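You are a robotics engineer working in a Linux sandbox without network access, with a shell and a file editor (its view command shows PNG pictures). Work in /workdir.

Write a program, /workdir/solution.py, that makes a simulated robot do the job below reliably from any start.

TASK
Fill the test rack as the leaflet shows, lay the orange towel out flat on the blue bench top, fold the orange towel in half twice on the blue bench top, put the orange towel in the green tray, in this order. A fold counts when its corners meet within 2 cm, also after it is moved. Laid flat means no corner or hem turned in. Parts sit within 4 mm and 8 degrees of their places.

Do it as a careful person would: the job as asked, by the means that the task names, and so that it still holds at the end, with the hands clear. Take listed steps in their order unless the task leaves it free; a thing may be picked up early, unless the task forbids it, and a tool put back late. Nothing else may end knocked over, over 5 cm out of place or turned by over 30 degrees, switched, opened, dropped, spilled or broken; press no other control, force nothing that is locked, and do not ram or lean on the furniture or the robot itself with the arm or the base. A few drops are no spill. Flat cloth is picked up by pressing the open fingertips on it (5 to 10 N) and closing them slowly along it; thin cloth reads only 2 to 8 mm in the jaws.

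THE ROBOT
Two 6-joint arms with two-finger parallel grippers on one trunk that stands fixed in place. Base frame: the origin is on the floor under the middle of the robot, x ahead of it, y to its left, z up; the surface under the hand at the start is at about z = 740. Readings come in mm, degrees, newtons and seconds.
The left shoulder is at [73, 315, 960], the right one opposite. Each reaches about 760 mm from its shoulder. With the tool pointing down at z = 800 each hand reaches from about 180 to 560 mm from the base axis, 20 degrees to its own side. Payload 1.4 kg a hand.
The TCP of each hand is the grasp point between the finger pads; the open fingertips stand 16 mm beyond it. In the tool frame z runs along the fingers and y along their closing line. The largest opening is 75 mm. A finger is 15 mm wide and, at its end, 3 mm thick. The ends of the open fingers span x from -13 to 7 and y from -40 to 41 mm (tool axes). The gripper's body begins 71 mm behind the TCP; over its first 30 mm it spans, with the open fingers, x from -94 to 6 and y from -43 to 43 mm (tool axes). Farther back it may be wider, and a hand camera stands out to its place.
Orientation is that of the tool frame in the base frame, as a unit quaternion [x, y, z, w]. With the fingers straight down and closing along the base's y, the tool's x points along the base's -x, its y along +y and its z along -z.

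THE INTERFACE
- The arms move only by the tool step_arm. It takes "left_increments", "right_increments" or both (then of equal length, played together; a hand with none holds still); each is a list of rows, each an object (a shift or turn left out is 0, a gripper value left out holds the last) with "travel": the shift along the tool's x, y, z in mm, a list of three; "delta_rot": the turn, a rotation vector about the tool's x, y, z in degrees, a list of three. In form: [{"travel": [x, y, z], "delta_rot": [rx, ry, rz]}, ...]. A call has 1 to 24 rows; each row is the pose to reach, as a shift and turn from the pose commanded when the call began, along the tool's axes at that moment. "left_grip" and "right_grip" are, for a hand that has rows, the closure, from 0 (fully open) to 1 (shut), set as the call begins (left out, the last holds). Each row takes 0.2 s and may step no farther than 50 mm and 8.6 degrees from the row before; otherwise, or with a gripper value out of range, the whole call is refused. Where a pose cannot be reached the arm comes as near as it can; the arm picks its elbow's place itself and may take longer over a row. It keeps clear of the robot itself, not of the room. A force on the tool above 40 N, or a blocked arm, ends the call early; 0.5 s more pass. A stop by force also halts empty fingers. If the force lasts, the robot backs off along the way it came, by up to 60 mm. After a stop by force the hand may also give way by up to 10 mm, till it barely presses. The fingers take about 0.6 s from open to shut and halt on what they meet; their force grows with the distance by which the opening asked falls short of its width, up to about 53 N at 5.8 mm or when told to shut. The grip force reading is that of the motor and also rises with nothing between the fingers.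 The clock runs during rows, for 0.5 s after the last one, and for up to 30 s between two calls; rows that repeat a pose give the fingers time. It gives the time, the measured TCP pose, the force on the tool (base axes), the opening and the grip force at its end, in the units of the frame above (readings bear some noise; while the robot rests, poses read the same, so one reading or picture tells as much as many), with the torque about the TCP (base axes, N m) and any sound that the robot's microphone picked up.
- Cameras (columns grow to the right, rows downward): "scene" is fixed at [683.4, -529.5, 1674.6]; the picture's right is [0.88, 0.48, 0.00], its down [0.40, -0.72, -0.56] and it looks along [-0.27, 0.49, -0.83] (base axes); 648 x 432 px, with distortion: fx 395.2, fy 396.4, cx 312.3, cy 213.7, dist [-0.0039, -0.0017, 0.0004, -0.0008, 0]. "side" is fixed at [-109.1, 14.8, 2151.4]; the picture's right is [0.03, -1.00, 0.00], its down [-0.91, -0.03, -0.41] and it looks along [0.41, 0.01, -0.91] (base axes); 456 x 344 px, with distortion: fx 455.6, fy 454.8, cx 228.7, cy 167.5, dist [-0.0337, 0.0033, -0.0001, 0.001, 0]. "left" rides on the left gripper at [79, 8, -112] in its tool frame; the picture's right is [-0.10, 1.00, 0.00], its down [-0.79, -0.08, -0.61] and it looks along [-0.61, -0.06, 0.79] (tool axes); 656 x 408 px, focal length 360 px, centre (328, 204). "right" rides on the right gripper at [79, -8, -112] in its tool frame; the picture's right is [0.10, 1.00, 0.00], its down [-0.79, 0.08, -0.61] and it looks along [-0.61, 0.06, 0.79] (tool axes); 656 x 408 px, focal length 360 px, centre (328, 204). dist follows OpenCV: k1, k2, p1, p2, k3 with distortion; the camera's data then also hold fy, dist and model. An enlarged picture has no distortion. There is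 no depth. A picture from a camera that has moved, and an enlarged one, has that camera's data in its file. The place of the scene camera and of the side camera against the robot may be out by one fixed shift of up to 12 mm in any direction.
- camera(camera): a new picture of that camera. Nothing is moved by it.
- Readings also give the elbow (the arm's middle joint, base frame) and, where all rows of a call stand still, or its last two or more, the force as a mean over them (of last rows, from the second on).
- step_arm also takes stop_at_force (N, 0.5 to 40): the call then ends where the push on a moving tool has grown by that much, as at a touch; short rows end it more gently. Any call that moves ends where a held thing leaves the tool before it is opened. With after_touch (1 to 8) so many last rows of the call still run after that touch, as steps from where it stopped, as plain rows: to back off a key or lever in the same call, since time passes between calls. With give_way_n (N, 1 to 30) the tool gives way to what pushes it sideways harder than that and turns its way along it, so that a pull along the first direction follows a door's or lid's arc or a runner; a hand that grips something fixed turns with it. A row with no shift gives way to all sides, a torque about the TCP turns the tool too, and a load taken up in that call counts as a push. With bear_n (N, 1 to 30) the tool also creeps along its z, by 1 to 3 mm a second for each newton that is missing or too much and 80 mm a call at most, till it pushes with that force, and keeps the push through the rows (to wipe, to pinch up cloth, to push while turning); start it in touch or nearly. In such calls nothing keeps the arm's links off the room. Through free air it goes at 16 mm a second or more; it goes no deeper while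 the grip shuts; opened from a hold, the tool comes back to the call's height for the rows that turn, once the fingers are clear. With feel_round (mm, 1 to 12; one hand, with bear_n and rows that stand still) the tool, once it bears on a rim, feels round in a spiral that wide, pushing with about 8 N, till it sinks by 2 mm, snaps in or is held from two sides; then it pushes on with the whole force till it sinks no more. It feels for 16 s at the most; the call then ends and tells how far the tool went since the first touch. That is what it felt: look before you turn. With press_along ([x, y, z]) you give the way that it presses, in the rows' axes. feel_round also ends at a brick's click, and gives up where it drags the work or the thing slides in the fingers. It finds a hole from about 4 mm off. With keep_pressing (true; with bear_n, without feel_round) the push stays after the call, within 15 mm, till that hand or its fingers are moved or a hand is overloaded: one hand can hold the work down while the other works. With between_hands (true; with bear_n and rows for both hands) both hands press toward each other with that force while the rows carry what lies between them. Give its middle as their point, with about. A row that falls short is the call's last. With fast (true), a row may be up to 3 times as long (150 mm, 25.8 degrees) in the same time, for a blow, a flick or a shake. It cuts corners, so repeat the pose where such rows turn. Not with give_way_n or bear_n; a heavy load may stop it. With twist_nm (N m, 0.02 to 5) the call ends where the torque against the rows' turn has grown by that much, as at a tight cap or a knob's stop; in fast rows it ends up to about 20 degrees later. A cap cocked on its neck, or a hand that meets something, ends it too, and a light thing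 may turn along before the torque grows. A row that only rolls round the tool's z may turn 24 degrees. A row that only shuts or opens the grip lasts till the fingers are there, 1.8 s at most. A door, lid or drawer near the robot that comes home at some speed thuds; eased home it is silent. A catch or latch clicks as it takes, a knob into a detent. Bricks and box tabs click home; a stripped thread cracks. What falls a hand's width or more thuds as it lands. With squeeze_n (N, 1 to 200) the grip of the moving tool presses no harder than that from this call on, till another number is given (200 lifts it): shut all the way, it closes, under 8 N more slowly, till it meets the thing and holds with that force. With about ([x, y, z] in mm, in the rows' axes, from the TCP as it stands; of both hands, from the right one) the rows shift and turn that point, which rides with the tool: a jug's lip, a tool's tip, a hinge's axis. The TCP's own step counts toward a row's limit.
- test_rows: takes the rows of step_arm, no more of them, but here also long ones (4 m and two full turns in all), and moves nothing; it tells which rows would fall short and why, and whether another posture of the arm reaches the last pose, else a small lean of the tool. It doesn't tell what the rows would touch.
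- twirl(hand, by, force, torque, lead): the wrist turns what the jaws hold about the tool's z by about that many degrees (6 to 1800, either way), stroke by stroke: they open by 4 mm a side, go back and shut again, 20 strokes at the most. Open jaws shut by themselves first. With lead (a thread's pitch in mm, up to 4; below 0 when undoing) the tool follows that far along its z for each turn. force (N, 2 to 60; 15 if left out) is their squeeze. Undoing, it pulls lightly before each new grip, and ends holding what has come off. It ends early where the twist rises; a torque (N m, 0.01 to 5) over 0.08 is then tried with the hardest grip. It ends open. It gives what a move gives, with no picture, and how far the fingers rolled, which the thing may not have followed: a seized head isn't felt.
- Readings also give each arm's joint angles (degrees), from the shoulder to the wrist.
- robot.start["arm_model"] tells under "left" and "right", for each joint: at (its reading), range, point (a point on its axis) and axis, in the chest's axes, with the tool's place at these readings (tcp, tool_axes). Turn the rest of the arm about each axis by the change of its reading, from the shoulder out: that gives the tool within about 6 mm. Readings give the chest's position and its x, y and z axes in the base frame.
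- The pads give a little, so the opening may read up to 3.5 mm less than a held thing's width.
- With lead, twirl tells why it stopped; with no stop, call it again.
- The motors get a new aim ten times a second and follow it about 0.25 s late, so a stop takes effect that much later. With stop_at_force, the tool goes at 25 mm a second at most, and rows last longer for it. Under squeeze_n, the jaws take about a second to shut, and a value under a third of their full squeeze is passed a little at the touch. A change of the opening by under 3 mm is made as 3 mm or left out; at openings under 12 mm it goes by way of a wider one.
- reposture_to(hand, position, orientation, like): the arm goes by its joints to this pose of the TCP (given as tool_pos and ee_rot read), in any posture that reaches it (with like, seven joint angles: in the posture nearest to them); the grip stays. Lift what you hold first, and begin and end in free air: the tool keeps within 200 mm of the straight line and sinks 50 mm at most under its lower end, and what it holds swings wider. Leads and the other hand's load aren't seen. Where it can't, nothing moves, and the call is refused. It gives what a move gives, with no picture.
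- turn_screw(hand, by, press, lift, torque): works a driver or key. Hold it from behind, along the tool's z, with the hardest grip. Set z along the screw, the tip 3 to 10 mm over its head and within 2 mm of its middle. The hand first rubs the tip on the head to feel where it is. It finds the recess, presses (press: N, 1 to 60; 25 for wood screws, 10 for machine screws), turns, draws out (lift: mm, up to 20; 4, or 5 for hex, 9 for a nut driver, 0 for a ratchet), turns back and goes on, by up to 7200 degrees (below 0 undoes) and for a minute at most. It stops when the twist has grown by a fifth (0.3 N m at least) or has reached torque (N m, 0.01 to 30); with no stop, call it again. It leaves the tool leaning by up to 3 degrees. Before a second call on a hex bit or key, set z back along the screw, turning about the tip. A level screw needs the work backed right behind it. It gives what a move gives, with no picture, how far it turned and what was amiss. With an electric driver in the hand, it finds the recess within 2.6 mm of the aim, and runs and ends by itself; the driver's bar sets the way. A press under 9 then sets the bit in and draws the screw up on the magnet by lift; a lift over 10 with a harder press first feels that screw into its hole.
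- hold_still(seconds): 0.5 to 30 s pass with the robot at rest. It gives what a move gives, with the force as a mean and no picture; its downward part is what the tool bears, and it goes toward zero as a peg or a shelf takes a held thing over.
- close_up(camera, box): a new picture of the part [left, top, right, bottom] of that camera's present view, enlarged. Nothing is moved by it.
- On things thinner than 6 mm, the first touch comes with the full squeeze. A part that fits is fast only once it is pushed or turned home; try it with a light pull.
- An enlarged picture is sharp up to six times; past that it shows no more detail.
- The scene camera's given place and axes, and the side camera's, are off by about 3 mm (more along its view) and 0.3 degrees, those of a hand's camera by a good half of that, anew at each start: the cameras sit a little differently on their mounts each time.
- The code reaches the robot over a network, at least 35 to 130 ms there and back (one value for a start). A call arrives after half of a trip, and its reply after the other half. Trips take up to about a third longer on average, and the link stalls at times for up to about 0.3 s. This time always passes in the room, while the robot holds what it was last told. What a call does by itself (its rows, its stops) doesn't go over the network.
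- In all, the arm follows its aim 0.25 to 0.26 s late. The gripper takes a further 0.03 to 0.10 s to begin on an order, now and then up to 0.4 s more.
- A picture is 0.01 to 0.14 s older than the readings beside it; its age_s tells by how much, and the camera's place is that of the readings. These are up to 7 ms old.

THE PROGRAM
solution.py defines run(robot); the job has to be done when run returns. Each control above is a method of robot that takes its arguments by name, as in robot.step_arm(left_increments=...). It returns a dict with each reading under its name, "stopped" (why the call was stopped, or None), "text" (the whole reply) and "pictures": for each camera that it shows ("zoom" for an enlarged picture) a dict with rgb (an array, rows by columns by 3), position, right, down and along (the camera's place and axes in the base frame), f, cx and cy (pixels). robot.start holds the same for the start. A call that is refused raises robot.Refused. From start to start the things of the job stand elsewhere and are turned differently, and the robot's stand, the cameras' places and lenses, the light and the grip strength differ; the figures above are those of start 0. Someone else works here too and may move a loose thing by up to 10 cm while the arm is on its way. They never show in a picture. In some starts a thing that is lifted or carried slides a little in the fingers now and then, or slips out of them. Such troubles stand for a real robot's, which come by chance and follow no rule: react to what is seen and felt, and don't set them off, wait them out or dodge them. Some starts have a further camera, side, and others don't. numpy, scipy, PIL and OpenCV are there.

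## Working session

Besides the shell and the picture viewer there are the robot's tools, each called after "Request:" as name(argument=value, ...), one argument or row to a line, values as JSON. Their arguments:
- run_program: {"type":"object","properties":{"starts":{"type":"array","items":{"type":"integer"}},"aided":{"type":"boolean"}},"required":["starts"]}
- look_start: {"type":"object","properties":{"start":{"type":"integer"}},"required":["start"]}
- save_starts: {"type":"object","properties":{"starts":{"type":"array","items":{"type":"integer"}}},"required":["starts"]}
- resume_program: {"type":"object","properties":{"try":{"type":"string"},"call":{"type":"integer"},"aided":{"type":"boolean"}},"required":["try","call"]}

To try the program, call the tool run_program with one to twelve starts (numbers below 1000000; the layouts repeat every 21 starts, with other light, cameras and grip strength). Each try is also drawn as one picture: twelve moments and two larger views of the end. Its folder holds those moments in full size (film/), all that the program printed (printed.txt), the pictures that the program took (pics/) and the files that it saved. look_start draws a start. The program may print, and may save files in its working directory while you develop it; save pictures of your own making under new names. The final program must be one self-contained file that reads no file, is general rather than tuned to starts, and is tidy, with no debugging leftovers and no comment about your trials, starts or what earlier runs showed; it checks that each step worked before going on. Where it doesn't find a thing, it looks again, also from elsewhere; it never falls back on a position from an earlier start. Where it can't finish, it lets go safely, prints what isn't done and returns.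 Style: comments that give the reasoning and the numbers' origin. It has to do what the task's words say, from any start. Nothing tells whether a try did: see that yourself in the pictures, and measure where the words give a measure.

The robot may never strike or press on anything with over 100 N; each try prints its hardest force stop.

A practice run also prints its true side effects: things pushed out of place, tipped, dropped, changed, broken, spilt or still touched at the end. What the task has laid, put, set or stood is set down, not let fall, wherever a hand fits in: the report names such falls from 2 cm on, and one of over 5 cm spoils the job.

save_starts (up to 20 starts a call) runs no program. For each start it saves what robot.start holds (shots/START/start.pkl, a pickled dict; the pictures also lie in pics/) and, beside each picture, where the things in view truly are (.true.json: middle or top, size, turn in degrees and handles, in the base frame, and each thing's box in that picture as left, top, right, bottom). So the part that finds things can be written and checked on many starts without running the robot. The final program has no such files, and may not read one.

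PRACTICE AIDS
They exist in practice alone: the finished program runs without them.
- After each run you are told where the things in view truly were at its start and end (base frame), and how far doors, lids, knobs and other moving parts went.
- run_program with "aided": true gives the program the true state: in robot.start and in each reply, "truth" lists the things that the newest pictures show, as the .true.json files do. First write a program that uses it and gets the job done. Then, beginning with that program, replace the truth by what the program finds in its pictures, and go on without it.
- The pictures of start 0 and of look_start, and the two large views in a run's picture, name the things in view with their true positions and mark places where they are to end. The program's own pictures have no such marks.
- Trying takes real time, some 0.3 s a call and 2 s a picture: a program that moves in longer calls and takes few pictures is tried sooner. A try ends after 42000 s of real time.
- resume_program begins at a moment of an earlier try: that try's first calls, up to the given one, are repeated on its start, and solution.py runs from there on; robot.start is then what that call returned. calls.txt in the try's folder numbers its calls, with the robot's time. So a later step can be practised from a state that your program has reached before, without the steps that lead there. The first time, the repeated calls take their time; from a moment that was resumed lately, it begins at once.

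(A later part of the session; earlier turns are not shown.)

```bash
cd /workdir; cat src/00_head.py src/20_motion.py
```

```text
"""Fill the test rack, spread the towel, fold it twice and put it in the tray.

Lengths are in mm, angles in degrees, forces in N.  A pose is (position,
rotation matrix) in the base frame.
"""
import copy
import functools
import itertools

import cv2
import numpy as np
from scipy import ndimage
from scipy.optimize import least_squares
from scipy.spatial.transform import Rotation

BENCH_Z = 740.0                     # height of the bench top, from the brief
SIDE = {"left": 1, "right": -1}
OTHER = {"left": "right", "right": "left"}
UP = np.array([0.0, 0.0, 1.0])
DOWN = np.diag([-1.0, 1.0, -1.0])   # fingers down, camera on the robot's side


class Trouble(Exception):
    """A step did not work; the text says what was seen or felt."""


# ---------------------------------------------------------------- geometry

def rot_x(angle):
    c, s = np.cos(np.radians(angle)), np.sin(np.radians(angle))
    return np.array([[1, 0, 0], [0, c, -s], [0, s, c]])


def rot_y(angle):
    c, s = np.cos(np.radians(angle)), np.sin(np.radians(angle))
    return np.array([[c, 0, s], [0, 1, 0], [-s, 0, c]])


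def rot_z(angle):
    c, s = np.cos(np.radians(angle)), np.sin(np.radians(angle))
    return np.array([[c, -s, 0], [s, c, 0], [0, 0, 1]])


def turn(vector):
    """The matrix of a rotation vector."""
    return cv2.Rodrigues(np.radians(np.asarray(vector, float)))[0]


def turn_of(matrix):
    """The rotation vector of a matrix."""
    return Rotation.from_matrix(matrix).as_rotvec(degrees=True)


def norm(vectors):
    return np.linalg.norm(vectors, axis=-1)


def unit(vectors):
    vectors = np.asarray(vectors, float)
    return vectors / np.maximum(norm(vectors), 1e-9)[..., None]


def heading(vector):
    return np.degrees(np.arctan2(vector[1], vector[0]))


def wrap(angle, period=360.0):
    return (angle + period / 2) % period - period / 2


def at_height(point, z):
    return np.array([point[0], point[1], z], float)


def flat(points, z=BENCH_Z):
    """Points of a level plane from their x and y."""
    points = np.asarray(points, float)[..., :2]
    return np.concatenate([points, np.full(points.shape[:-1] + (1,), z)], -1)


def placed(pose, points):
    """Points given in the frame of a pose, in the base frame."""
    return pose[0] + np.asarray(points, float) @ pose[1].T


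def compose(outer, inner):
    return placed(outer, inner[0]), outer[1] @ inner[1]


def inverse(pose):
    return -pose[1].T @ pose[0], pose[1].T


def nudged(pose, change):
    """A pose shifted by change[:3] and turned about its origin by change[3:]."""
    return pose[0] + change[:3], turn(change[3:]) @ pose[1]


def shifted(pose, shift):
    return pose[0] + shift, pose[1]


def blend(first, second, part):
    return (first[0] + part * (second[0] - first[0]),
            turn(part * turn_of(second[1] @ first[1].T)) @ first[1])


def tool_axes(yaw, lean=0.0):
    """Tool axes with a level closing line; the camera looks towards `yaw`,
    and the fingers lean that way by `lean`."""
    return rot_z(yaw) @ rot_y(-lean) @ DOWN


# -------------------------------------------------------------- kinematics
# Link lengths and joint ranges are those of robot.start["arm_model"].  The six
# angles are counted alike for both arms: swing, shoulder, elbow, wrist pitch,
# wrist side tilt, roll.

UPPER_ARM = 264.0
FOREARM = np.array([245.0, 0.0, 60.0])
WRIST = 74.0
HAND = np.array([44.0, 0.0, 166.3])     # wrist centre to TCP, tool axes
# The ranges, less a margin for the joints' offsets and lag; the elbow also
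# keeps off its stretched position at 14 degrees, where it is hard to control.
JOINT_LOW = np.array([-130, -70, 34, -83, -75, -112.0])
JOINT_HIGH = np.array([130, 112, 168, 83, 75, 112.0])


def shoulder(hand):
    return np.array([60.0, 300.0 * SIDE[hand], 960.0])


def chain(hand, q):
    """Shoulder, elbow, wrist pitch axis and wrist centre, and the tool's axes."""
    axes = rot_z(q[0])
    points = [shoulder(hand) + 20 * axes[:, 0]]
    for angle, link in ((q[1], UPPER_ARM * UP), (q[2] - 90, FOREARM), (q[3] - 90, -WRIST * UP)):
        axes = axes @ rot_y(angle)
        points.append(points[-1] + axes @ link)
    return points, axes @ rot_x(q[4]) @ rot_z(q[5]) @ DOWN


def forward(hand, q):
    points, axes = chain(hand, q)
    return points[-1] + axes @ HAND, axes


def joints_for(hand, pose):
    """Joint angles for a pose, elbow up; a pose too far away gives a
    stretched elbow, which within_range refuses."""
    wrist = pose[0] - pose[1] @ HAND - shoulder(hand)
    swing = heading(wrist)
    m = rot_z(-swing) @ pose[1] @ DOWN
    pitch = np.degrees(np.arctan2(m[0, 2], m[2, 2]))
    tilt = np.degrees(np.arcsin(np.clip(-m[1, 2], -1, 1)))
    roll = np.degrees(np.arctan2(m[1, 0], m[1, 1]))
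    out, _, up = [norm(wrist[:2]) - 20, 0, wrist[2]] + WRIST * rot_y(pitch)[:, 2]
    fore = norm(FOREARM)
    cosine = (out ** 2 + up ** 2 - UPPER_ARM ** 2 - fore ** 2) / (2 * UPPER_ARM * fore)
    bend = np.arccos(np.clip(cosine, -1, 1))
    lift = np.degrees(np.arctan2(out, up)
                      - np.arctan2(fore * np.sin(bend), UPPER_ARM + fore * np.cos(bend)))
    elbow = np.degrees(bend + np.arctan2(FOREARM[2], FOREARM[0]))
    return np.array([swing, lift, elbow, pitch + 180 - lift - elbow, tilt, roll])


def within_range(q, margin=0.0):
    return bool(np.all(q > JOINT_LOW + margin) and np.all(q < JOINT_HIGH - margin))


# ------------------------------------------------------------------ motion

MAX_OPENING = 75.0
ROW_TRAVEL, ROW_TURN = 48.0, 8.3    # just inside the limits of a row
# Friction keeps each joint behind its command by about this much (command
# minus reading); the figures are brought up to date after each free move.
FRICTION_LAG = np.array([0.4, 1.1, 0.7, 0.55, 0.6, 0.7])
# The expected size of an arm's errors: an offset for each joint (the brief's
# 2 to 6 degrees lie in the wrist), the shift and the turn of its camera on the
# mount, and the shift of the TCP in a middle posture ("some millimetres").
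ARM_ERRORS = np.array([0.5, 0.7, 0.7, 3, 2.5, 3] + [1.5, 1.2, 2.5] + [0.2] * 3 + [4] * 3)
MIDDLE_POSTURE = np.array([0, 20, 100, 60, 0, 0.0])


def line(start, end, step=40.0):
    """Poses along a straight line, at most `step` apart."""
    count = int(max(norm(end[0] - start[0]) / step,
                    norm(turn_of(end[1] @ start[1].T)) / (step / 6), 1) + 0.999)
    return [blend(start, end, (k + 1) / count) for k in range(count)]


def swing(hand, start, end):
    """Poses between two others by way of the joints, which keeps them within
    reach; the height changes evenly."""
    first, last = joints_for(hand, start), joints_for(hand, end)
    count = int(max(norm(end[0] - start[0]) / 40, abs(last - first).max() / 7, 1) + 0.999)
    poses = []
    for part in np.arange(1, count + 1) / count:
        point, axes = forward(hand, first + part * (last - first))
        poses.append((at_height(point, start[0][2] + part * (end[0][2] - start[0][2])), axes))
    return poses


def eased(path):
    """The path with its last step slowed.  A sudden stop throws the soft
    joints on by a few millimetres, and friction holds them there."""
    return path[:-1] + [blend(path[-2], path[-1], part) for part in (0.5, 0.8, 0.95, 1, 1)]


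class Arm:
    """What an arm was told, what it reads, and how far its readings are out.

    `aim` is the pose last commanded, in the robot's own terms.  `goal` and
    `pose` are where the hand should be and is, in the room.
    """

    def __init__(self, hand, start):
        self.hand = hand
        self.set_errors(np.zeros(len(ARM_ERRORS)))
        self.lag = np.array([-FRICTION_LAG, 0 * FRICTION_LAG, FRICTION_LAG])
        self.way = np.zeros(6, int)     # how each joint last turned: -1, 0 or 1
        self.held = None                # an item, with its pose in the tool frame
        self.take(start)
        self.target = self.read
        self.aim = forward(hand, self.read)
        self.view = Picture(hand, start["pictures"][hand])      # stands for any whole picture
        self.mount = compose(inverse(self.aim), self.view.read_pose)
        hide_hand(self.view, self)

    def take(self, reply):
        axes = Rotation.from_quat(reply[f"{self.hand}_ee_rot"]).as_matrix()
        self.read = joints_for(self.hand, (np.array(reply[f"{self.hand}_tool_pos"]), axes))
        self.width = reply[f"{self.hand}_grip_width"]
        self.force = np.array(reply[f"{self.hand}_ft_force"])

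    def set_errors(self, errors):
        self.errors = errors
        self.shift = (errors[12:] + forward(self.hand, MIDDLE_POSTURE)[0]
                      - forward(self.hand, MIDDLE_POSTURE + errors[:6])[0])

    def true_pose(self, read):
        return shifted(forward(self.hand, read + self.errors[:6]), self.shift)

    def reading_for(self, pose):
        return joints_for(self.hand, shifted(pose, -self.shift)) - self.errors[:6]

    def reading_at(self, picture):
        return joints_for(self.hand, compose(picture.read_pose, inverse(self.mount)))

    @property
    def true_mount(self):
        return nudged(self.mount, self.errors[6:12])

    @property
    def pose(self):
        return self.true_pose(self.read)

    @property
    def goal(self):
        return self.true_pose(self.target)

    def reaches(self, pose, margin=0.0):
        return within_range(self.reading_for(pose), margin)

    def lead(self, target):
        """The aim that brings the joints to `target`: each is led by its lag."""
        moving = abs(target - self.target) > 0.03
        self.way = np.where(moving, np.sign(target - self.target), self.way).astype(int)
        self.target = target
        return forward(self.hand, target + self.lag[self.way + 1, range(6)])

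    def rebase(self):
        """Count the next move from where the joints are, not where they should be."""
        self.target, self.way = self.read, 0 * self.way

    def learn_lag(self, before):
        """A joint that has just turned freely shows its lag in that direction."""
        lag = joints_for(self.hand, self.aim) - self.read
        for joint in np.nonzero((self.read - before) * self.way > 0.25)[0]:
            if abs(lag[joint]) < 2 * FRICTION_LAG[joint] + 0.3:
                known = self.lag[self.way[joint] + 1]
                known[joint] += 0.35 * (lag[joint] - known[joint])


class Rig:
    """The robot's controls in terms of true poses."""

    def __init__(self, robot):
        self.robot = robot
        self.arms = {hand: Arm(hand, robot.start) for hand in SIDE}
        self.fixed = {name: Picture(name, data) for name, data in robot.start["pictures"].items()
                      if name not in SIDE}
        self.fixed_errors = {name: np.zeros(6) for name in self.fixed}
        self.reply = robot.start

    def take(self, reply):
        self.reply = reply
        for arm in self.arms.values():
            arm.take(reply)

    def jump(self, hand, pose):
        """Go to a pose by the joints.  This also makes the aim known again
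        after a call that has changed it by itself."""
        arm = self.arms[hand]
        arm.rebase()
        aim = arm.lead(arm.reading_for(pose))
        q, side = joints_for(hand, aim).tolist(), SIDE[hand]
        self.take(self.robot.reposture_to(
            hand=hand, position=aim[0].tolist(),
            orientation=Rotation.from_matrix(aim[1]).as_quat().tolist(),
            like=[-side * q[0], q[1], 0, q[2], q[3], 90 + side * q[4], side * q[5]]))
        arm.aim = aim

    def play(self, paths, free=True, **options):
        """Take the hands along their lists of poses, all in the same time.
        `free` says that they touch nothing on the way."""
        count = max(len(path) for path in paths.values())
        arms = [self.arms[hand] for hand in paths]
        rows = [[arm.aim for arm in arms]]
        for k in range(count):
            aims = [arm.lead(arm.reading_for(path[min(k, len(path) - 1)]))
                    for arm, path in zip(arms, paths.values())]
            pairs = list(zip(rows[-1], aims))
            parts = int(max(max(norm(b[0] - a[0]) / ROW_TRAVEL,
                                norm(turn_of(b[1] @ a[1].T)) / ROW_TURN) for a, b in pairs)) + 1
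            rows += [[blend(a, b, (n + 1) / parts) for a, b in pairs] for n in range(parts)]
        before = [arm.read for arm in arms]
        for first in range(1, len(rows), 24):
            self.send(arms, rows[first:first + 24], options)
        if free:
            for arm, read in zip(arms, before):
                arm.learn_lag(read)

    def send(self, arms, rows, options):
        increments = {}
        for arm, aims in zip(arms, zip(*rows)):
            steps = [compose(inverse(arm.aim), aim) for aim in aims]
            increments[f"{arm.hand}_increments"] = [
                {"travel": shift.tolist(), "delta_rot": turn_of(axes).tolist()} for shift, axes in steps]
            arm.aim = aims[-1]
        self.take(self.robot.step_arm(**increments, **options))
        if (self.reply["stopped"] and "bear_n" not in options) or "out of reach" in self.reply["text"]:
            for arm in arms:
                arm.target, arm.aim = arm.read, forward(arm.hand, arm.read)
            raise Trouble(f"a move ended early: {self.reply['stopped'] or 'out of reach'}")

    def move(self, hand, *poses, step=40.0, **options):
        """Go through the poses along straight lines."""
        path = [self.arms[hand].goal]
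        for pose in poses:
            path += line(path[-1], pose, step)
        self.play({hand: eased(path)[1:]}, **options)

    def grip(self, hands, opening, rows=1, **options):
        grips = {f"{hand}_grip": 1 - opening / MAX_OPENING for hand in hands}
        self.play({hand: [self.arms[hand].goal] * rows for hand in hands}, False, **grips, **options)

    def place_picture(self, picture):
        if picture.camera in SIDE:
            arm = self.arms[picture.camera]
            picture.pose = compose(arm.true_pose(arm.reading_at(picture)), arm.true_mount)
            if not picture.hidden.any():
                hide_hand(picture, arm)
        else:
            picture.pose = nudged(picture.read_pose, self.fixed_errors[picture.camera])
        return picture

    def look(self, camera, points=None):
        """A new picture with its camera's true pose, enlarged to the given
        points if they fill only a part of it."""
        if points is not None:
            if camera in SIDE:
                arm = self.arms[camera]
                whole, arm.view.pose = arm.view, compose(arm.pose, arm.true_mount)
            else:
                whole = self.place_picture(self.fixed[camera])
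            pixels = whole.project(points)
            size = np.maximum(np.ptp(pixels, axis=0), whole.size / 6)
            size = whole.size * min((size / whole.size).max(), 1)
            corner = np.clip((pixels.min(0) + pixels.max(0) - size) / 2, 0, whole.size - size)
            if size[0] < 0.9 * whole.size[0]:
                reply = self.robot.close_up(camera=camera, box=[int(v) for v in (*corner, *(corner + size))])
                return self.place_picture(Picture(camera, reply["pictures"]["zoom"]))
        return self.place_picture(Picture(camera, self.robot.camera(camera=camera)["pictures"][camera]))


# --------------------------------------------------------------- clearance

# The robot's own parts, as far as test_rows keeps the hands off them.
CHEST = np.array([[-75, -445, 815], [160, 445, 860]])   # the plate that carries the arms
SHOULDER_RADIUS, SHOULDER_TOP = 70.0, 1040.0


def finger_points(opening, side):
    """Points all over a finger, in the tool frame.  It is a wedge that grows
    from the tip, as given in the brief, to the gripper's body."""
    return np.array([(x, side * (opening / 2 + thick * (3 + 26 * part)), 16 - 87 * part)
                     for part in np.linspace(0, 1, 9)
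                     for x in np.linspace(-13 - 81 * part, 7, 3 + int(8 * part))
                     for thick in (0, 1)])


@functools.cache
def hand_points(opening):
    """Points all over a hand: the fingers, the body, the camera on its stalk."""
    body = [(x, y, z) for x in (-94, -60, -25, 6) for y in (-43, 0, 43) for z in (-71, -120, -170)]
    camera = [(x, y, z) for x in (35, 62, 96) for y in (-24, 24) for z in (-95, -130)]
    return np.concatenate([finger_points(opening, -1), finger_points(opening, 1), body, camera])


def hide_hand(picture, arm):
    """Mark where a hand's camera sees its own fingers and their rail."""
    rail = [(x, y, z) for x in (-94, 10) for y in (-62, 62) for z in (-58, -110)]
    for points in (finger_points(arm.width, -1), finger_points(arm.width, 1), rail):
        picture.hide(points, 0.9, arm.true_mount)


def box_distance(points, box):
    return norm(np.maximum(np.maximum(box[0] - points, points - box[1]), 0))


def column_distance(points, radius, top, square=False):
    """Distance to an upright column whose axis passes through the origin."""
    beside = np.maximum(abs(points[:, :2]) - radius, 0) if square else points[:, :2]
    beside = np.maximum(norm(beside) - (0 if square else radius), 0)
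    return np.hypot(beside, np.maximum(points[:, 2] - top, 0))


def body_distance(hand, points):
    return np.minimum(box_distance(points, CHEST), column_distance(
        points - flat(shoulder(hand), 0), SHOULDER_RADIUS, SHOULDER_TOP))


def arm_balls(hand, pose):
    """Middles and radii of balls that cover an arm and its hand."""
    joints = np.array(chain(hand, joints_for(hand, pose))[0])
    links = np.concatenate([np.linspace(a, b, count) for a, b, count in zip(joints, joints[1:], (4, 6, 3))])
    hand = np.array([(0, 0, 0, 20), (-20, 0, -40, 42), (-25, 0, -95, 55), (-62, 0, -95, 55), (79, 0, -112, 28)])
    return np.concatenate([links, placed(pose, hand[:, :3])]), np.append(np.full(len(links), 48), hand[:, 3])


def arms_apart(poses):
    """The gap between the arms when the hands have these poses."""
    (left, left_radii), (right, right_radii) = (arm_balls(hand, poses[hand]) for hand in SIDE)
    return (norm(left[:, None] - right) - left_radii[:, None] - right_radii).min()
```

```bash
cd /workdir; cat src/70_cloth.py
```

```text
# ---------------------------------------------------------- seeing the towel

TOWEL = np.array([280.0, 400.0])    # its sides and its thickness, measured in pictures
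LAYER = 5.0
FINE = 2.0
PLAN = grid((120, 960), (-640, 860), FINE)


class Outline:
    """The towel as seen from above: what a picture shows orange and none
    shows bare, on a map at the height z."""

    def __init__(self, bench, z=BENCH_Z + LAYER / 2):
        self.bench, self.z = bench, z
        self.orange, self.bare = np.zeros((2,) + PLAN.shape[:2], bool)
        self.on_top = ndimage.binary_erosion(bench.top)[cell_of(PLAN)]
        self.cells = self.border = np.zeros((0, 2))
        self.sure = np.zeros(0, bool)   # which points of the border have bare ground beside them

    def add(self, picture):
        note("outline")  # DEV
        points = flat(PLAN, self.z)
        pixels, seen = picture.project(points), picture.sees(points)
        self.orange |= seen & (sample(picture.colours["orange"], pixels) > 0.5)
        self.bare |= seen & (sample(picture.colours["bench"] + picture.colours["green"], pixels) > 0.5)
        mask = ndimage.binary_closing(self.orange & ~self.bare & self.on_top, iterations=2)
        mask = ndimage.binary_fill_holes(largest_patch(ndimage.binary_opening(mask)))
        if mask.sum() > 100:
            border = max(cv2.findContours(np.uint8(mask), cv2.RETR_EXTERNAL, cv2.CHAIN_APPROX_NONE)[0], key=len)
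            border = tuple(border[:, 0, ::-1].T)
            self.cells, self.border = PLAN[mask], PLAN[border]
            disc = np.float32(norm(grid((-30, 31), (-30, 31), FINE)) <= 30)
            self.covered = cv2.filter2D(np.float32(mask), -1, disc / disc.sum())[border]
            self.sure = ndimage.binary_dilation((self.bare | ~self.on_top) & ~mask, iterations=6)[border]
        return self

    def tips(self):
        """The points at which the outline comes to a tip, the sharpest first.
        At a true corner a quarter of the ground within 30 mm is covered."""
        covered = self.covered
        return [self.border[k] for k in np.argsort(covered) if covered[k] < 0.4
                and k == np.where(norm(self.border - self.border[k]) < 25, covered, 1).argmin()]

    def tip(self, near, reach=30.0):
        """The sharpest point within `reach` of a point, and the direction of
        its bisector into the towel."""
        close = norm(self.border - near) < reach
        if not close.any():
            raise Trouble("the towel's corner is not where it was")
        tip = self.border[np.where(close, self.covered, 1).argmin()]
        inward = unit(self.cells[norm(self.cells - tip) < 45].mean(0) - tip)
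        close = self.border[norm(self.border - tip) < 10]
        return close[close @ inward < (close @ inward).min() + FINE].mean(0), inward

    def rectangle(self):
        """The pose of the smallest rectangle round it, with y along the longer
        side and pointing left, and the rectangle's sides."""
        middle, sides, yaw = cv2.minAreaRect(np.float32(self.border))
        yaw = wrap(yaw + (90 if sides[0] > sides[1] else 0), 180)
        return (flat(middle), rot_z(yaw)), np.sort(sides) + FINE / 2


def see_towel(bench, hands, z=BENCH_Z + LAYER / 2, looks=6):
    """The towel's outline, from the fixed cameras and from as many views of
    the free hands as it takes to see bare ground all round it."""
    rig, outline = bench.rig, Outline(bench, z)
    for camera in rig.fixed:
        outline.add(rig.look(camera))
    used = {hand: np.zeros(len(viewpoints(hand)[0])) for hand in hands}
    searched = flat(CELLS[::12, ::12][bench.top[::12, ::12]])
    for count in range(6):
        if len(outline.border):
            if count >= looks or count and outline.sure.mean() > 0.97:
                break
            points, weights = flat(outline.border[::8]), np.where(outline.sure[::8], 0.2, 1)
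        else:
            points, weights = searched, np.ones(len(searched))
        scores = {hand: bench.views(hand, points, 560, 45) @ weights / (1 + used[hand]) / (
            1 + norm(viewpoints(hand)[0] - rig.arms[hand].goal[0]) / 2000) for hand in hands}
        for hand in sorted(hands, key=lambda hand: -scores[hand].max()):
            best = bench.go_to_view(hand, scores[hand])
            if best is not None:
                used[hand] += norm(viewpoints(hand)[0] - viewpoints(hand)[0][best]) < 100
                outline.add(rig.look(hand))
                break
    if not len(outline.border):
        raise Trouble("the towel is not to be seen")
    bench.towel[:] = False
    bench.towel[cell_of(outline.cells)] = True
    return outline


# -------------------------------------------------------- handling the towel

PRESS = 7.5         # the middle of the brief's 5 to 10 N
FINGER_END = np.array([2.0, 0, 16])


def touching(spot, axes):
    """The pose at which the fingertips are at a spot."""
    return spot - axes @ FINGER_END, axes


def fingertips_of(pose):
    return placed(pose, FINGER_END)


def give(hand, pose, force):
    """How far the soft arm must be sent past a contact to press with a force.
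    It yields 1 mm for each newton at 325 mm from its shoulder."""
    return force * max(norm(pose[0][:2] - shoulder(hand)[:2]) / 325, 0.9) ** 2


def leaning(bench, hand, pose):
    """The pose, leaned along the arm by as little as brings it within reach
    and keeps the hand's body off the leaflet."""
    spot = fingertips_of(pose)
    axis, gap = np.cross(unit(flat(spot - shoulder(hand), 0)), UP), min(12, bench.leaflet_distance(spot) - 15)
    for lean in sorted(range(-30, 91, 2), key=abs):
        leaned = touching(spot, turn(lean * axis) @ pose[1])
        if bench.rig.arms[hand].reaches(leaned, 1) and bench.leaflet_distance(placed(leaned, hand_points(0))).min() > gap:
            return leaned
    raise Trouble(f"the {hand} hand can't reach {spot.round()}")


def carry(bench, *stations, step=40.0, **options):
    """Take one hand, or both in step, through stations: poses by hand."""
    last = {hand: bench.rig.arms[hand].goal for hand in stations[0]}
    paths = {hand: [pose] for hand, pose in last.items()}
    for station in stations:
        count = max(len(line(last[hand], station[hand], step)) for hand in last)
        for hand, path in paths.items():
            path += [leaning(bench, hand, blend(last[hand], station[hand], (k + 1) / count)) for k in range(count)]
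        last = station
    bench.rig.play({hand: eased(path)[1:] for hand, path in paths.items()}, **options)


def plan_touch(bench, hand, spot, yaw, opening, period=360):
    """The pose with both fingertips on a spot whose yaw is nearest the one
    wanted, and which leans least; None if there is none."""
    arm = bench.rig.arms[hand]
    choices = itertools.product(yaw + np.arange(-180, 180, 10), (0, 8, 16, 24, 32, 40, -10))
    out = heading(spot - shoulder(hand))
    for turned, lean in sorted(choices, key=lambda c: abs(wrap(c[0] - yaw, period)) + abs(c[1])
                               + 0.05 * abs(wrap(c[0] - out))):
        pose = touching(spot, tool_axes(turned, lean))
        ends = shifted(pose, -give(hand, pose, PRESS) * UP), look_from(pose)
        if all(arm.reaches(end, 2) for end in ends) and min(
                bench.room(hand, pose, opening), bench.room(hand, ends[1])) > 5:
            return pose
    return None


def look_from(pose):
    """From here the camera sees 50 mm all round the spot, past the open fingers."""
    return shifted(pose, -100 * pose[1][:, 2])


def press(bench, poses, force, **options):
    """Bring the fingertips down on their spots.  Where they meet something
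    much sooner or later than expected, the aim is set right."""
    rig, depths = bench.rig, {hand: give(hand, pose, force) for hand, pose in poses.items()}
    carry(bench, {hand: shifted(pose, 20 * UP) for hand, pose in poses.items()},
          {hand: shifted(pose, -depths[hand] * UP) for hand, pose in poses.items()}, step=15, free=False, **options)
    for _ in range(2):
        past = {hand: rig.arms[hand].pose[0][2] - rig.arms[hand].goal[0][2] for hand in poses}
        errors = {hand: past[hand] - np.clip(past[hand], depths[hand], 1.4 * depths[hand]) for hand in poses}
        say("  press", [(hand, round(float(past[hand]), 1), round(depths[hand]), rig.arms[hand].force) for hand in poses])  # DEV
        if all(abs(errors[hand]) < 0.25 * depths[hand] for hand in poses):
            break
        carry(bench, {hand: shifted(rig.arms[hand].goal, errors[hand] * UP) for hand in poses}, free=False)


def pinch(bench, poses, opening):
    """Press the fingertips on the towel and close them; returns the hands that caught it."""
    rig = bench.rig
    press(bench, poses, PRESS, **{f"{hand}_grip": 1 - opening / MAX_OPENING for hand in poses})
    rig.grip(poses, 0, 6, squeeze_n=45)
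    say("  closed", [(hand, rig.arms[hand].width, rig.reply[hand + "_gripper_force"]) for hand in poses])  # DEV
    missed = [hand for hand in poses if not holds_cloth(rig.arms[hand])]
    if missed:
        rig.grip(missed, opening)
    carry(bench, {hand: shifted(pose, 15 * UP) for hand, pose in poses.items()}, step=15, free=False)
    return [hand for hand in poses if hand not in missed and holds_cloth(rig.arms[hand])]


def holds_cloth(arm):
    return 1.2 < arm.width < 30     # the brief: cloth reads 2 mm or more


def check_pinch(rig, hands):
    for hand in hands:
        if not holds_cloth(rig.arms[hand]):
            raise Trouble(f"the {hand} hand does not hold the towel")


def pinch_corner(bench, hand, outline, near, turned=0, period=360):
    """Pinch the towel's corner that lies near a point.  Closing across the
    bisector folds the tip into the jaws, so that no flap hangs beside them."""
    rig, arm = bench.rig, bench.rig.arms[hand]
    for inset, opening in PINCHES():
        for looks in range(4):
            near, inward = outline.tip(near)
            pose = plan_touch(bench, hand, flat(near + inset * inward, BENCH_Z + LAYER), heading(inward) + turned, opening, period)
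            if pose is None:
                raise Trouble(f"the {hand} hand can't get at the towel's corner")
            if looks and norm(look_from(pose)[0] - arm.goal[0]) < 40 and norm(turn_of(pose[1] @ arm.goal[1].T)) < 45:
                break
            bench.travel(hand, look_from(pose), MAX_OPENING)
            outline = Outline(bench).add(rig.look(hand))
        note("pinch", hand=hand, tip=near, inward=inward, pose=pose, opening=opening)  # DEV
        own = norm(np.array(tw()["own_corners"])[:, :2] - near)  # DEV
        caught = pinch(bench, {hand: pose}, opening)
        say("pinch", hand, "corner", own.argmin(), round(own.min()), "inset", inset, "open", opening, "in", round(heading(inward)), "yaw", round(heading(np.cross(pose[1][:, 1], UP))), "lean", round(np.degrees(np.arccos(min(1, -pose[1][2, 2])))), "w", arm.width, bool(caught))  # DEV
        if caught:
            return
    raise Trouble(f"the {hand} hand does not catch the towel's corner")


def tighten(bench, longest):
    """Move the hands apart until the cloth between them holds them back;
    returns the gap between their fingertips."""
    arms = bench.rig.arms
    while True:
        sent, gap = (np.subtract(*(fingertips_of(getattr(arm, name)) for arm in arms.values())) for name in ("goal", "pose"))
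        say("  tighten", round(norm(sent)), round(norm(gap)))  # DEV
        if norm(sent) - norm(gap) > 14 or norm(gap) > longest:
            return norm(gap)
        carry(bench, {hand: shifted(arm.goal, 12 * SIDE[hand] * unit(sent)) for hand, arm in arms.items()}, free=False)
        check_pinch(bench.rig, SIDE)


def hang(bench, ends, way, length):
    """Lift the towel, which reaches `length` below the hands, clear of the
    bench, at the place from where it will be drawn along `way` to the `ends`."""
    high = BENCH_Z + length + 45
    start = {hand: (at_height(pose[0] - (length + 30) * way, high), pose[1]) for hand, pose in ends.items()}
    risen = {hand: blend(bench.rig.arms[hand].goal, pose, 0.4) for hand, pose in start.items()}
    carry(bench, {hand: (at_height(pose[0], high - 40), pose[1]) for hand, pose in risen.items()}, start, free=False)
    check_pinch(bench.rig, ends)


def draw_out(bench, ends, way, length):
    """Lower the hanging towel and draw it along `way`, so that it trails behind the hands."""
    def station(back, z):
        return {hand: (at_height(pose[0] - back * way, z), pose[1]) for hand, pose in ends.items()}

    snap("hang")  # DEV
    carry(bench, station(length + 30, BENCH_Z + length + 25), station(25, next(iter(ends.values()))[0][2] + 20), ends,
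          step=25, free=False)
    check_pinch(bench.rig, ends)
    snap("laid")  # DEV


def let_go(bench, hands, opening=MAX_OPENING):
    rig = bench.rig
    rig.grip(hands, opening, 2, squeeze_n=200)
    carry(bench, {hand: shifted(rig.arms[hand].goal, 90 * UP) for hand in hands}, step=20, free=False)
```

```bash
cd /workdir; cat src/80_towel.py src/90_run.py exp/dev.py exp/t2.py build.sh
```

```text
# ---------------------------------------------------------- spreading it out

X, Y = np.eye(3)[:2]


def work_place(bench):
    """The middle of a free patch of the bench that both hands reach well."""
    points = flat(CELLS, BENCH_Z + 10)
    free = np.min([CELL * ndimage.distance_transform_edt(bench.top) + 25, bench.leaflet_distance(points),
                   box_distance(points, bench.tray), box_distance(placed(inverse(bench.rack), points), RACK_BOX) - 10], 0)
    free = ndimage.minimum_filter(free, np.int32(TOWEL / CELL) + 1)
    reach = np.max([norm(CELLS + TOWEL / 2 * [1, SIDE[hand]] - shoulder(hand)[:2]) for hand in SIDE], 0)
    score = np.minimum(free, 50) - 0.1 * reach - np.maximum(reach - 635, 0)     # 635 takes 36 degrees of lean
    score[CELLS[..., 0] - TOWEL[0] / 2 < CHEST[1, 0] + 95] = -np.inf            # room for the hands' cameras
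    return flat(CELLS.reshape(-1, 2)[score.argmax()])


def held_at(point, height, yaw):
    return touching(flat(point, BENCH_Z + height), tool_axes(yaw))


def abreast(middle, gap, height, yaw):
    """Poses of both hands beside a point; the yaw is that of the right one."""
    return {hand: held_at(middle + side * gap / 2 * Y, height, -side * yaw) for hand, side in SIDE.items()}


def open_up(bench, place, outline):
    """Take hold of the two corners of a long side.

    Hung by any point, its lowest point is a corner.  Stretched between that
    point and that corner, it hangs in two flaps that end in the corners next to it."""
    rig, left, right = bench.rig, bench.rig.arms["left"], bench.rig.arms["right"]
    bench.park("right")
    pinch_corner(bench, "left", outline, FIRST(outline.tips()), period=180)
    length = norm(TOWEL) - 25
    ends = {"left": held_at(place + [-20, length - 110, 0], 25, -30)}
    hang(bench, ends, Y, length)
    draw_out(bench, ends, Y, length)
    outline = see_towel(bench, ["right"], looks=1)
    pinch_corner(bench, "right", outline, outline.border[norm(outline.border - ends["left"][0][:2]).argmax()])
    gap = norm(fingertips_of(left.goal) - fingertips_of(right.goal))
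    middle = place + [TOWEL[0] / 2 - 20, 35, 0]
    hang(bench, abreast(middle, gap - 15, 25, 60), X, 220)
    gap = tighten(bench, norm(TOWEL) - 40)
    draw_out(bench, abreast(middle, gap, 25, 60), X, 220)
    let_go(bench, ["left"])
    outline, held = see_towel(bench, ["left"], looks=1), fingertips_of(right.pose)[:2]
    tips = [tip for tip in outline.tips() if tip[0] < held[0] - 70]
    say("tips", [(tip, round(norm(tip - held))) for tip in tips])  # DEV
    if not tips:
        raise Trouble("no corner shows beside the stretched towel")
    pinch_corner(bench, "left", outline, min(tips, key=lambda tip: abs(norm(tip - held) - (TOWEL[1] - 35))))


def lay_flat(bench, place, way):
    """Lay the towel by the corners of a long side, which end up ahead on the way."""
    middle, length, yaw = place + (TOWEL[0] / 2 - 35) * way, TOWEL[0] - 25, -45 * way[0]
    hang(bench, abreast(middle, TOWEL[1] - 110, 20, yaw), way, length)
    gap = tighten(bench, TOWEL[1] - 20)
    SHAKE(bench)
    draw_out(bench, abreast(middle, gap + 4, DROP, yaw), way, length)
    let_go(bench, list(SIDE), 60)
def run(robot):
    bench = Bench(Rig(robot))
    bench.get_ready()
    say("rack", bench.rack[0], *[arm.errors for arm in bench.rig.arms.values()])  # DEV
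    fill_rack(bench)
    bench.park("right")


# ---- dev only
import pickle, time, traceback
np.set_printoptions(precision=1, suppress=True, linewidth=200)
LOG = []
class Logged:
    def __init__(s, robot):
        s.r = robot; s.start = robot.start; s.Refused = robot.Refused; s.t0 = time.time()
        LOG.append(dict(call='start', args={}, reply=dict(robot.start)))
    def __getattr__(s, name):
        def f(**k):
            try: r = getattr(s.r, name)(**k)
            except s.r.Refused as e:
                LOG.append(dict(call=name, args=k, refused=str(e))); raise
            LOG.append(dict(call=name, args=k, reply=dict(r))); return r
        return f
def ncalls(): return sum(1 for l in LOG if 'reply' in l) - 1
def note(tag, **k):
    LOG.append(dict(note=tag, n=ncalls(), **k))
def say(*a):
    t = [l['reply']['time'] for l in LOG if 'reply' in l and 'time' in l['reply']][-1]
    with open('say.txt', 'a') as f: print(f'[{ncalls()} {t:.0f}s]', *a, file=f)
def truth(name):
    return [t for t in LOG[0]['reply']['truth'] if name in t['name']]
def run(robot):
    try: main(Logged(robot))
    except Exception:
        say(traceback.format_exc()[-900:]); print(traceback.format_exc().splitlines()[-1][:150])
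    finally:
        pickle.dump(LOG, open('log.pkl', 'wb'))
DEV = {}
def snap(tag, cam=None):
    rig = DEV.get('rig')
    if rig is None: return
    for cam in ([cam] if cam else list(rig.fixed)[:DEV.get('cams', 1)]):
        c = DEV.get('mid', np.array([450, 150, 800.]))
        rig.look(cam, c + np.array([(x, y, z) for x in (-220, 220) for y in (-280, 280) for z in (-60, 200 if tag == 'hang' else 0)])); note('snap-' + tag)
    t = tw()
    say('snap', tag, np.int32(t['own_corners']).tolist(), t['lies_open'], 'w', [a.width for a in rig.arms.values()], 'wall', int(time.time() - DEV['t0']))
def tw():
    for l in LOG[::-1]:
        for t in (l.get('reply') or {}).get('truth') or []:
            if t['name'] == 'orange towel': return t
def clear(bench):
    rig = bench.rig; h = 'left'
    items = {tuple(t['centre']): t for t in LOG[0]['reply']['truth'] if t['name'].startswith('sample') or 'bottle' in t['name']}
    b = truth('blue bench')[0]['top']; bench.park('right')
    for c, t in sorted(items.items(), key=lambda a: -a[0][1]):
        c = np.array(c); yaw = heading(c - shoulder(h))
        if 'vial' in t['name']: yaw = yaw + wrap(t['yaw'] - yaw, 90)
        if c[1] > b[1] + 500: continue
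        try:
            if c[0] < 300: yaw += 90 if yaw < 0 else -90
            g = leaning(bench, h, (at_height(c, 780), tool_axes(yaw))); up = shifted(g, 100 * UP)
            bench.travel(h, up, 52); carry(bench, {h: g}, step=45); rig.grip([h], 0, 1)
            d = np.array([max(b[0] - 420, 130), max(b[1] + 500, 600), 900.]) if b[0] > 540 else np.array([200, b[1] + 700, 900.])
            carry(bench, {h: up}, step=45); bench.travel(h, (d, tool_axes(70))); rig.grip([h], 50, 1)
        except Trouble as t:
            say('clear', c, t); rig.jump(h, PARKED[h]); rig.grip([h], 50, 1)
def quick(robot):
    bench = Bench(Rig(robot)); DEV.update(rig=bench.rig, t0=time.time())
    bench.get_ready(); say("rack", bench.rack[0], *[arm.errors for arm in bench.rig.arms.values()])
    bench.survey('left', lambda: True); bench.items = []; bench.place_leaflet()
    bench.racked = {hole: Item(kind, (flat(hole, -22), np.eye(3))) for kind, hole in STEPS}
    clear(bench); bench.park('left')
    return bench

import os, random
R = random.Random(os.urandom(4))
def PINCHES():
    c = [(24, 40), (34, 40), (34, 56), (44, 56), (42, 72)]; R.shuffle(c); return c[:4]
def SHAKE(bench):
    if not DEV['shake']: return
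    g = {h: a.goal for h, a in bench.rig.arms.items()}
    snap('hang')
    bench.rig.play({h: [shifted(p, [dx, 0, dz]) for dx, dz in ((0, -20), (0, 20), (0, -20), (0, 20), (0, -20), (0, 0), (0, 0))] for h, p in g.items()}, False)
def true_flat():
    c = np.array(tw()['own_corners']); d = norm(c - np.roll(c, -1, 0)); return d, (d > [380, 262, 380, 262]).all() and c[:, 2].max() < 752
def recover(bench):
    rig = bench.rig
    for h, a in rig.arms.items():
        if holds_cloth(a): carry(bench, {h: held_at(np.clip(fingertips_of(a.goal), [300, -100, 0], [520, 500, 0]), 40, 0)}, free=False)
    rig.grip(list(SIDE), 75, 2, squeeze_n=200)
    for h, a in rig.arms.items(): rig.jump(h, leaning(bench, h, (at_height(a.pose[0], max(a.pose[0][2], 880)), a.pose[1])))
def look_all(bench, tag, z=BENCH_Z + 2.5):
    for h in SIDE: bench.park(h)
    DEV['cams'] = 2; snap(tag); DEV['cams'] = 1
    o = see_towel(bench, list(SIDE), z); r, sides = o.rectangle()
    say('RECT', tag, r[0][:2], round(heading(r[1][:, 0])), sides, 'fill', round(len(o.cells) * 4 / sides.prod(), 3), true_flat())
    return o, r, sides
def take(bench, spots, opening, tag):
    "spots: hand -> (spot, yaw)"
    todo = dict(spots)
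    for go in range(3):
        poses = {h: plan_touch(bench, h, s, y, opening) for h, (s, y) in todo.items()}
        for h, p in poses.items(): bench.travel(h, shifted(p, 60 * UP), opening)
        got = pinch(bench, poses, opening)
        say('take', tag, 'open', opening, [(h, bench.rig.arms[h].width, h in got, round(heading(np.cross(p[1][:, 1], UP)))) for h, p in poses.items()])
        todo = {h: v for h, v in todo.items() if h not in got}; opening = min(opening + 12, 75)
        if not todo: return
    raise Trouble('no catch')
def arc(bench, starts, ends, top):
    mid = {h: shifted(blend(starts[h], ends[h], 0.5), top * UP) for h in starts}
    late = {h: shifted(blend(starts[h], ends[h], 0.9), 0.25 * top * UP) for h in starts}
    carry(bench, mid, late, ends, step=20, free=False); snap('laid')
def fold1(bench, r, sides, kind):
    u, v = r[1].T[:2]; yaw = heading(u); op = R.choice([40, 56]); say('FOLD1', kind, op)
    if kind == 'mid':
        take(bench, {h: (flat(r[0] + s * (sides[1] / 2 - 18) * v, BENCH_Z + 5), yaw - 90 * s) for h, s in SIDE.items()}, op, 'f1')
        way = -X; middle = DEV['place'] - 50 * X; L = 140 - op / 2; gap = sides[1] - 36
        hang(bench, abreast(middle, gap + 5, 15, 90), way, L + 5); draw_out(bench, abreast(middle, gap + 5, 15, 90), way, L + 25)
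    else:
        ins = op / 2 + 6; d = sides[0] / 2 - 12
        take(bench, {h: (flat(r[0] + s * (sides[1] / 2 - ins) * v + d * u, BENCH_Z + 5), yaw) for h, s in SIDE.items()}, op, 'f1')
        st = {h: bench.rig.arms[h].goal for h in SIDE}
        ends = {h: held_at(r[0] + s * (sides[1] / 2 - ins - op / 4) * v - (d - 0) * u, 20, yaw) for h, s in SIDE.items()}
        arc(bench, st, ends, 0.8 * d)
    let_go(bench, list(SIDE))
def fold2(bench, r, sides, kind, open_side):
    u, v = r[1].T[:2]; yaw = heading(u); op = R.choice([56, 72]); off = R.choice([0, 25]); say('FOLD2', kind, op, off)
    if kind == 'mid':
        h = 'right'; bench.park('left'); take(bench, {h: (flat(r[0] + off * open_side * u, BENCH_Z + 10), yaw)}, op, 'f2')
        ends = {h: held_at(DEV['place'] - 60 * Y, 25, 0)}; L = 200 - op / 2
        hang(bench, ends, -Y, L + 10); draw_out(bench, ends, -Y, L + 25)
    else:
        h = 'left'; bench.park('right'); d = sides[1] / 2 - 14
        take(bench, {h: (flat(r[0] + d * v + off * open_side * u, BENCH_Z + 10), yaw - 90)}, op, 'f2')
        arc(bench, {h: bench.rig.arms[h].goal}, {h: held_at(r[0] - d * v + off * open_side * u, 30, yaw - 90)}, 0.8 * d)
    let_go(bench, [h])
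def transfer(bench, r, sides, open_x, open_y):
    u, v = r[1].T[:2]; yaw = heading(u); kind = R.choice(['spine', 'ends', 'corners', 'side']); op = R.choice([56, 72]); h = 'right'; bench.park('left')
    tray = flat(bench.tray.mean(0)); say('TRANSFER', kind, op)
    local, closing, way = {'spine': ([0, -open_y * (sides[1] / 2 - 25)], 90, -open_y * Y), 'ends': ([0, open_y * (sides[1] / 2 - 28)], 90, open_y * Y),
        'corners': ([open_x * (sides[0] / 2 - op / 2 - 10), open_y * (sides[1] / 2 - 28)], 90, open_y * Y), 'side': ([open_x * (sides[0] / 2 - 25), 0], 0, open_x * X)}[kind]
    local = flat(local, 0); take(bench, {h: (flat(placed(r, local), BENCH_Z + 18), yaw + closing)}, op, 'tr')
    L = abs(way[:2]) @ sides - 25; ends = {h: held_at(tray + local, 45, closing)}
    DEV['mid'] = tray + [0, 100, 60]
    g = bench.rig.arms[h].goal; carry(bench, {h: shifted(g, (L + 90) * UP - 0.5 * L * way)}, free=False)
    hi = at_height(ends[h][0] - (L - 5) * way, BENCH_Z + L + 110); carry(bench, {h: (hi, ends[h][1])}, free=False); snap('hang')
    carry(bench, {h: (at_height(hi, BENCH_Z + L + 25), ends[h][1])}, ends, step=20, free=False); snap('laid')
    let_go(bench, [h]); bench.park(h); DEV['cams'] = 2; snap('tray')
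def main(robot):
    global FIRST, DROP
    DROP = R.choice([2, 14]); DEV['shake'] = R.random() < 0.5; k = R.choice([0, 1])
    bench = quick(robot); place = work_place(bench); DEV['mid'] = place + 60 * UP; DEV['place'] = place
    FIRST = [lambda tips: min(tips[:3], key=lambda p: p[0] - p[1]), lambda tips: min(tips[:3], key=lambda p: p[1])][k]
    say('place', place, 'DROP', DROP, 'first', k, 'shake', DEV['shake'])
    o = see_towel(bench, ['left']); r, sides = o.rectangle(); way = -X; fresh = 0
    for go in range(4):
        try:
            if sides[1] > 360 and sides[0] > 240 and len(o.cells) * 4 > 0.85 * TOWEL.prod() and fresh:
                way = -way; say('REFINE', way); fresh = 0
                for h, s in SIDE.items(): pinch_corner(bench, h, o, placed(r, flat(sides / 2 * [way[0], s], 0))[:2], 180 * (way[0] > 0))
            else:
                open_up(bench, place, o); way = -X; fresh = 1
            lay_flat(bench, place, way)
        except Trouble as t:
            say('TROUBLE', t); recover(bench); fresh = 0
        o, r, sides = look_all(bench, 'flat')
        if true_flat()[1]: break
        if time.time() - DEV['t0'] > 3300: return
    else: return
    k1 = R.choice(['mid', 'mid', 'corner']); fold1(bench, r, sides, k1); o, r, sides = look_all(bench, 'fold1', BENCH_Z + 5)
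    ox = 1 if k1 == 'mid' else -1
    k2 = R.choice(['mid', 'mid', 'end']); fold2(bench, r, sides, k2, ox); o, r, sides = look_all(bench, 'fold2', BENCH_Z + 10)
    transfer(bench, r, sides, ox, 1 if k2 == 'mid' else -1)
#!/bin/bash
# build.sh [exp files...] : dev build; build.sh final : final program
cd /workdir
if [ "$1" = final ]; then cat src/*.py | grep -v '# DEV$' > solution.py
else (cat src/*.py | sed 's/^def run(robot)/def main(robot)/'; cat exp/dev.py "$@") > solution.py; fi
python3 -m py_compile solution.py && wc -l solution.py
```

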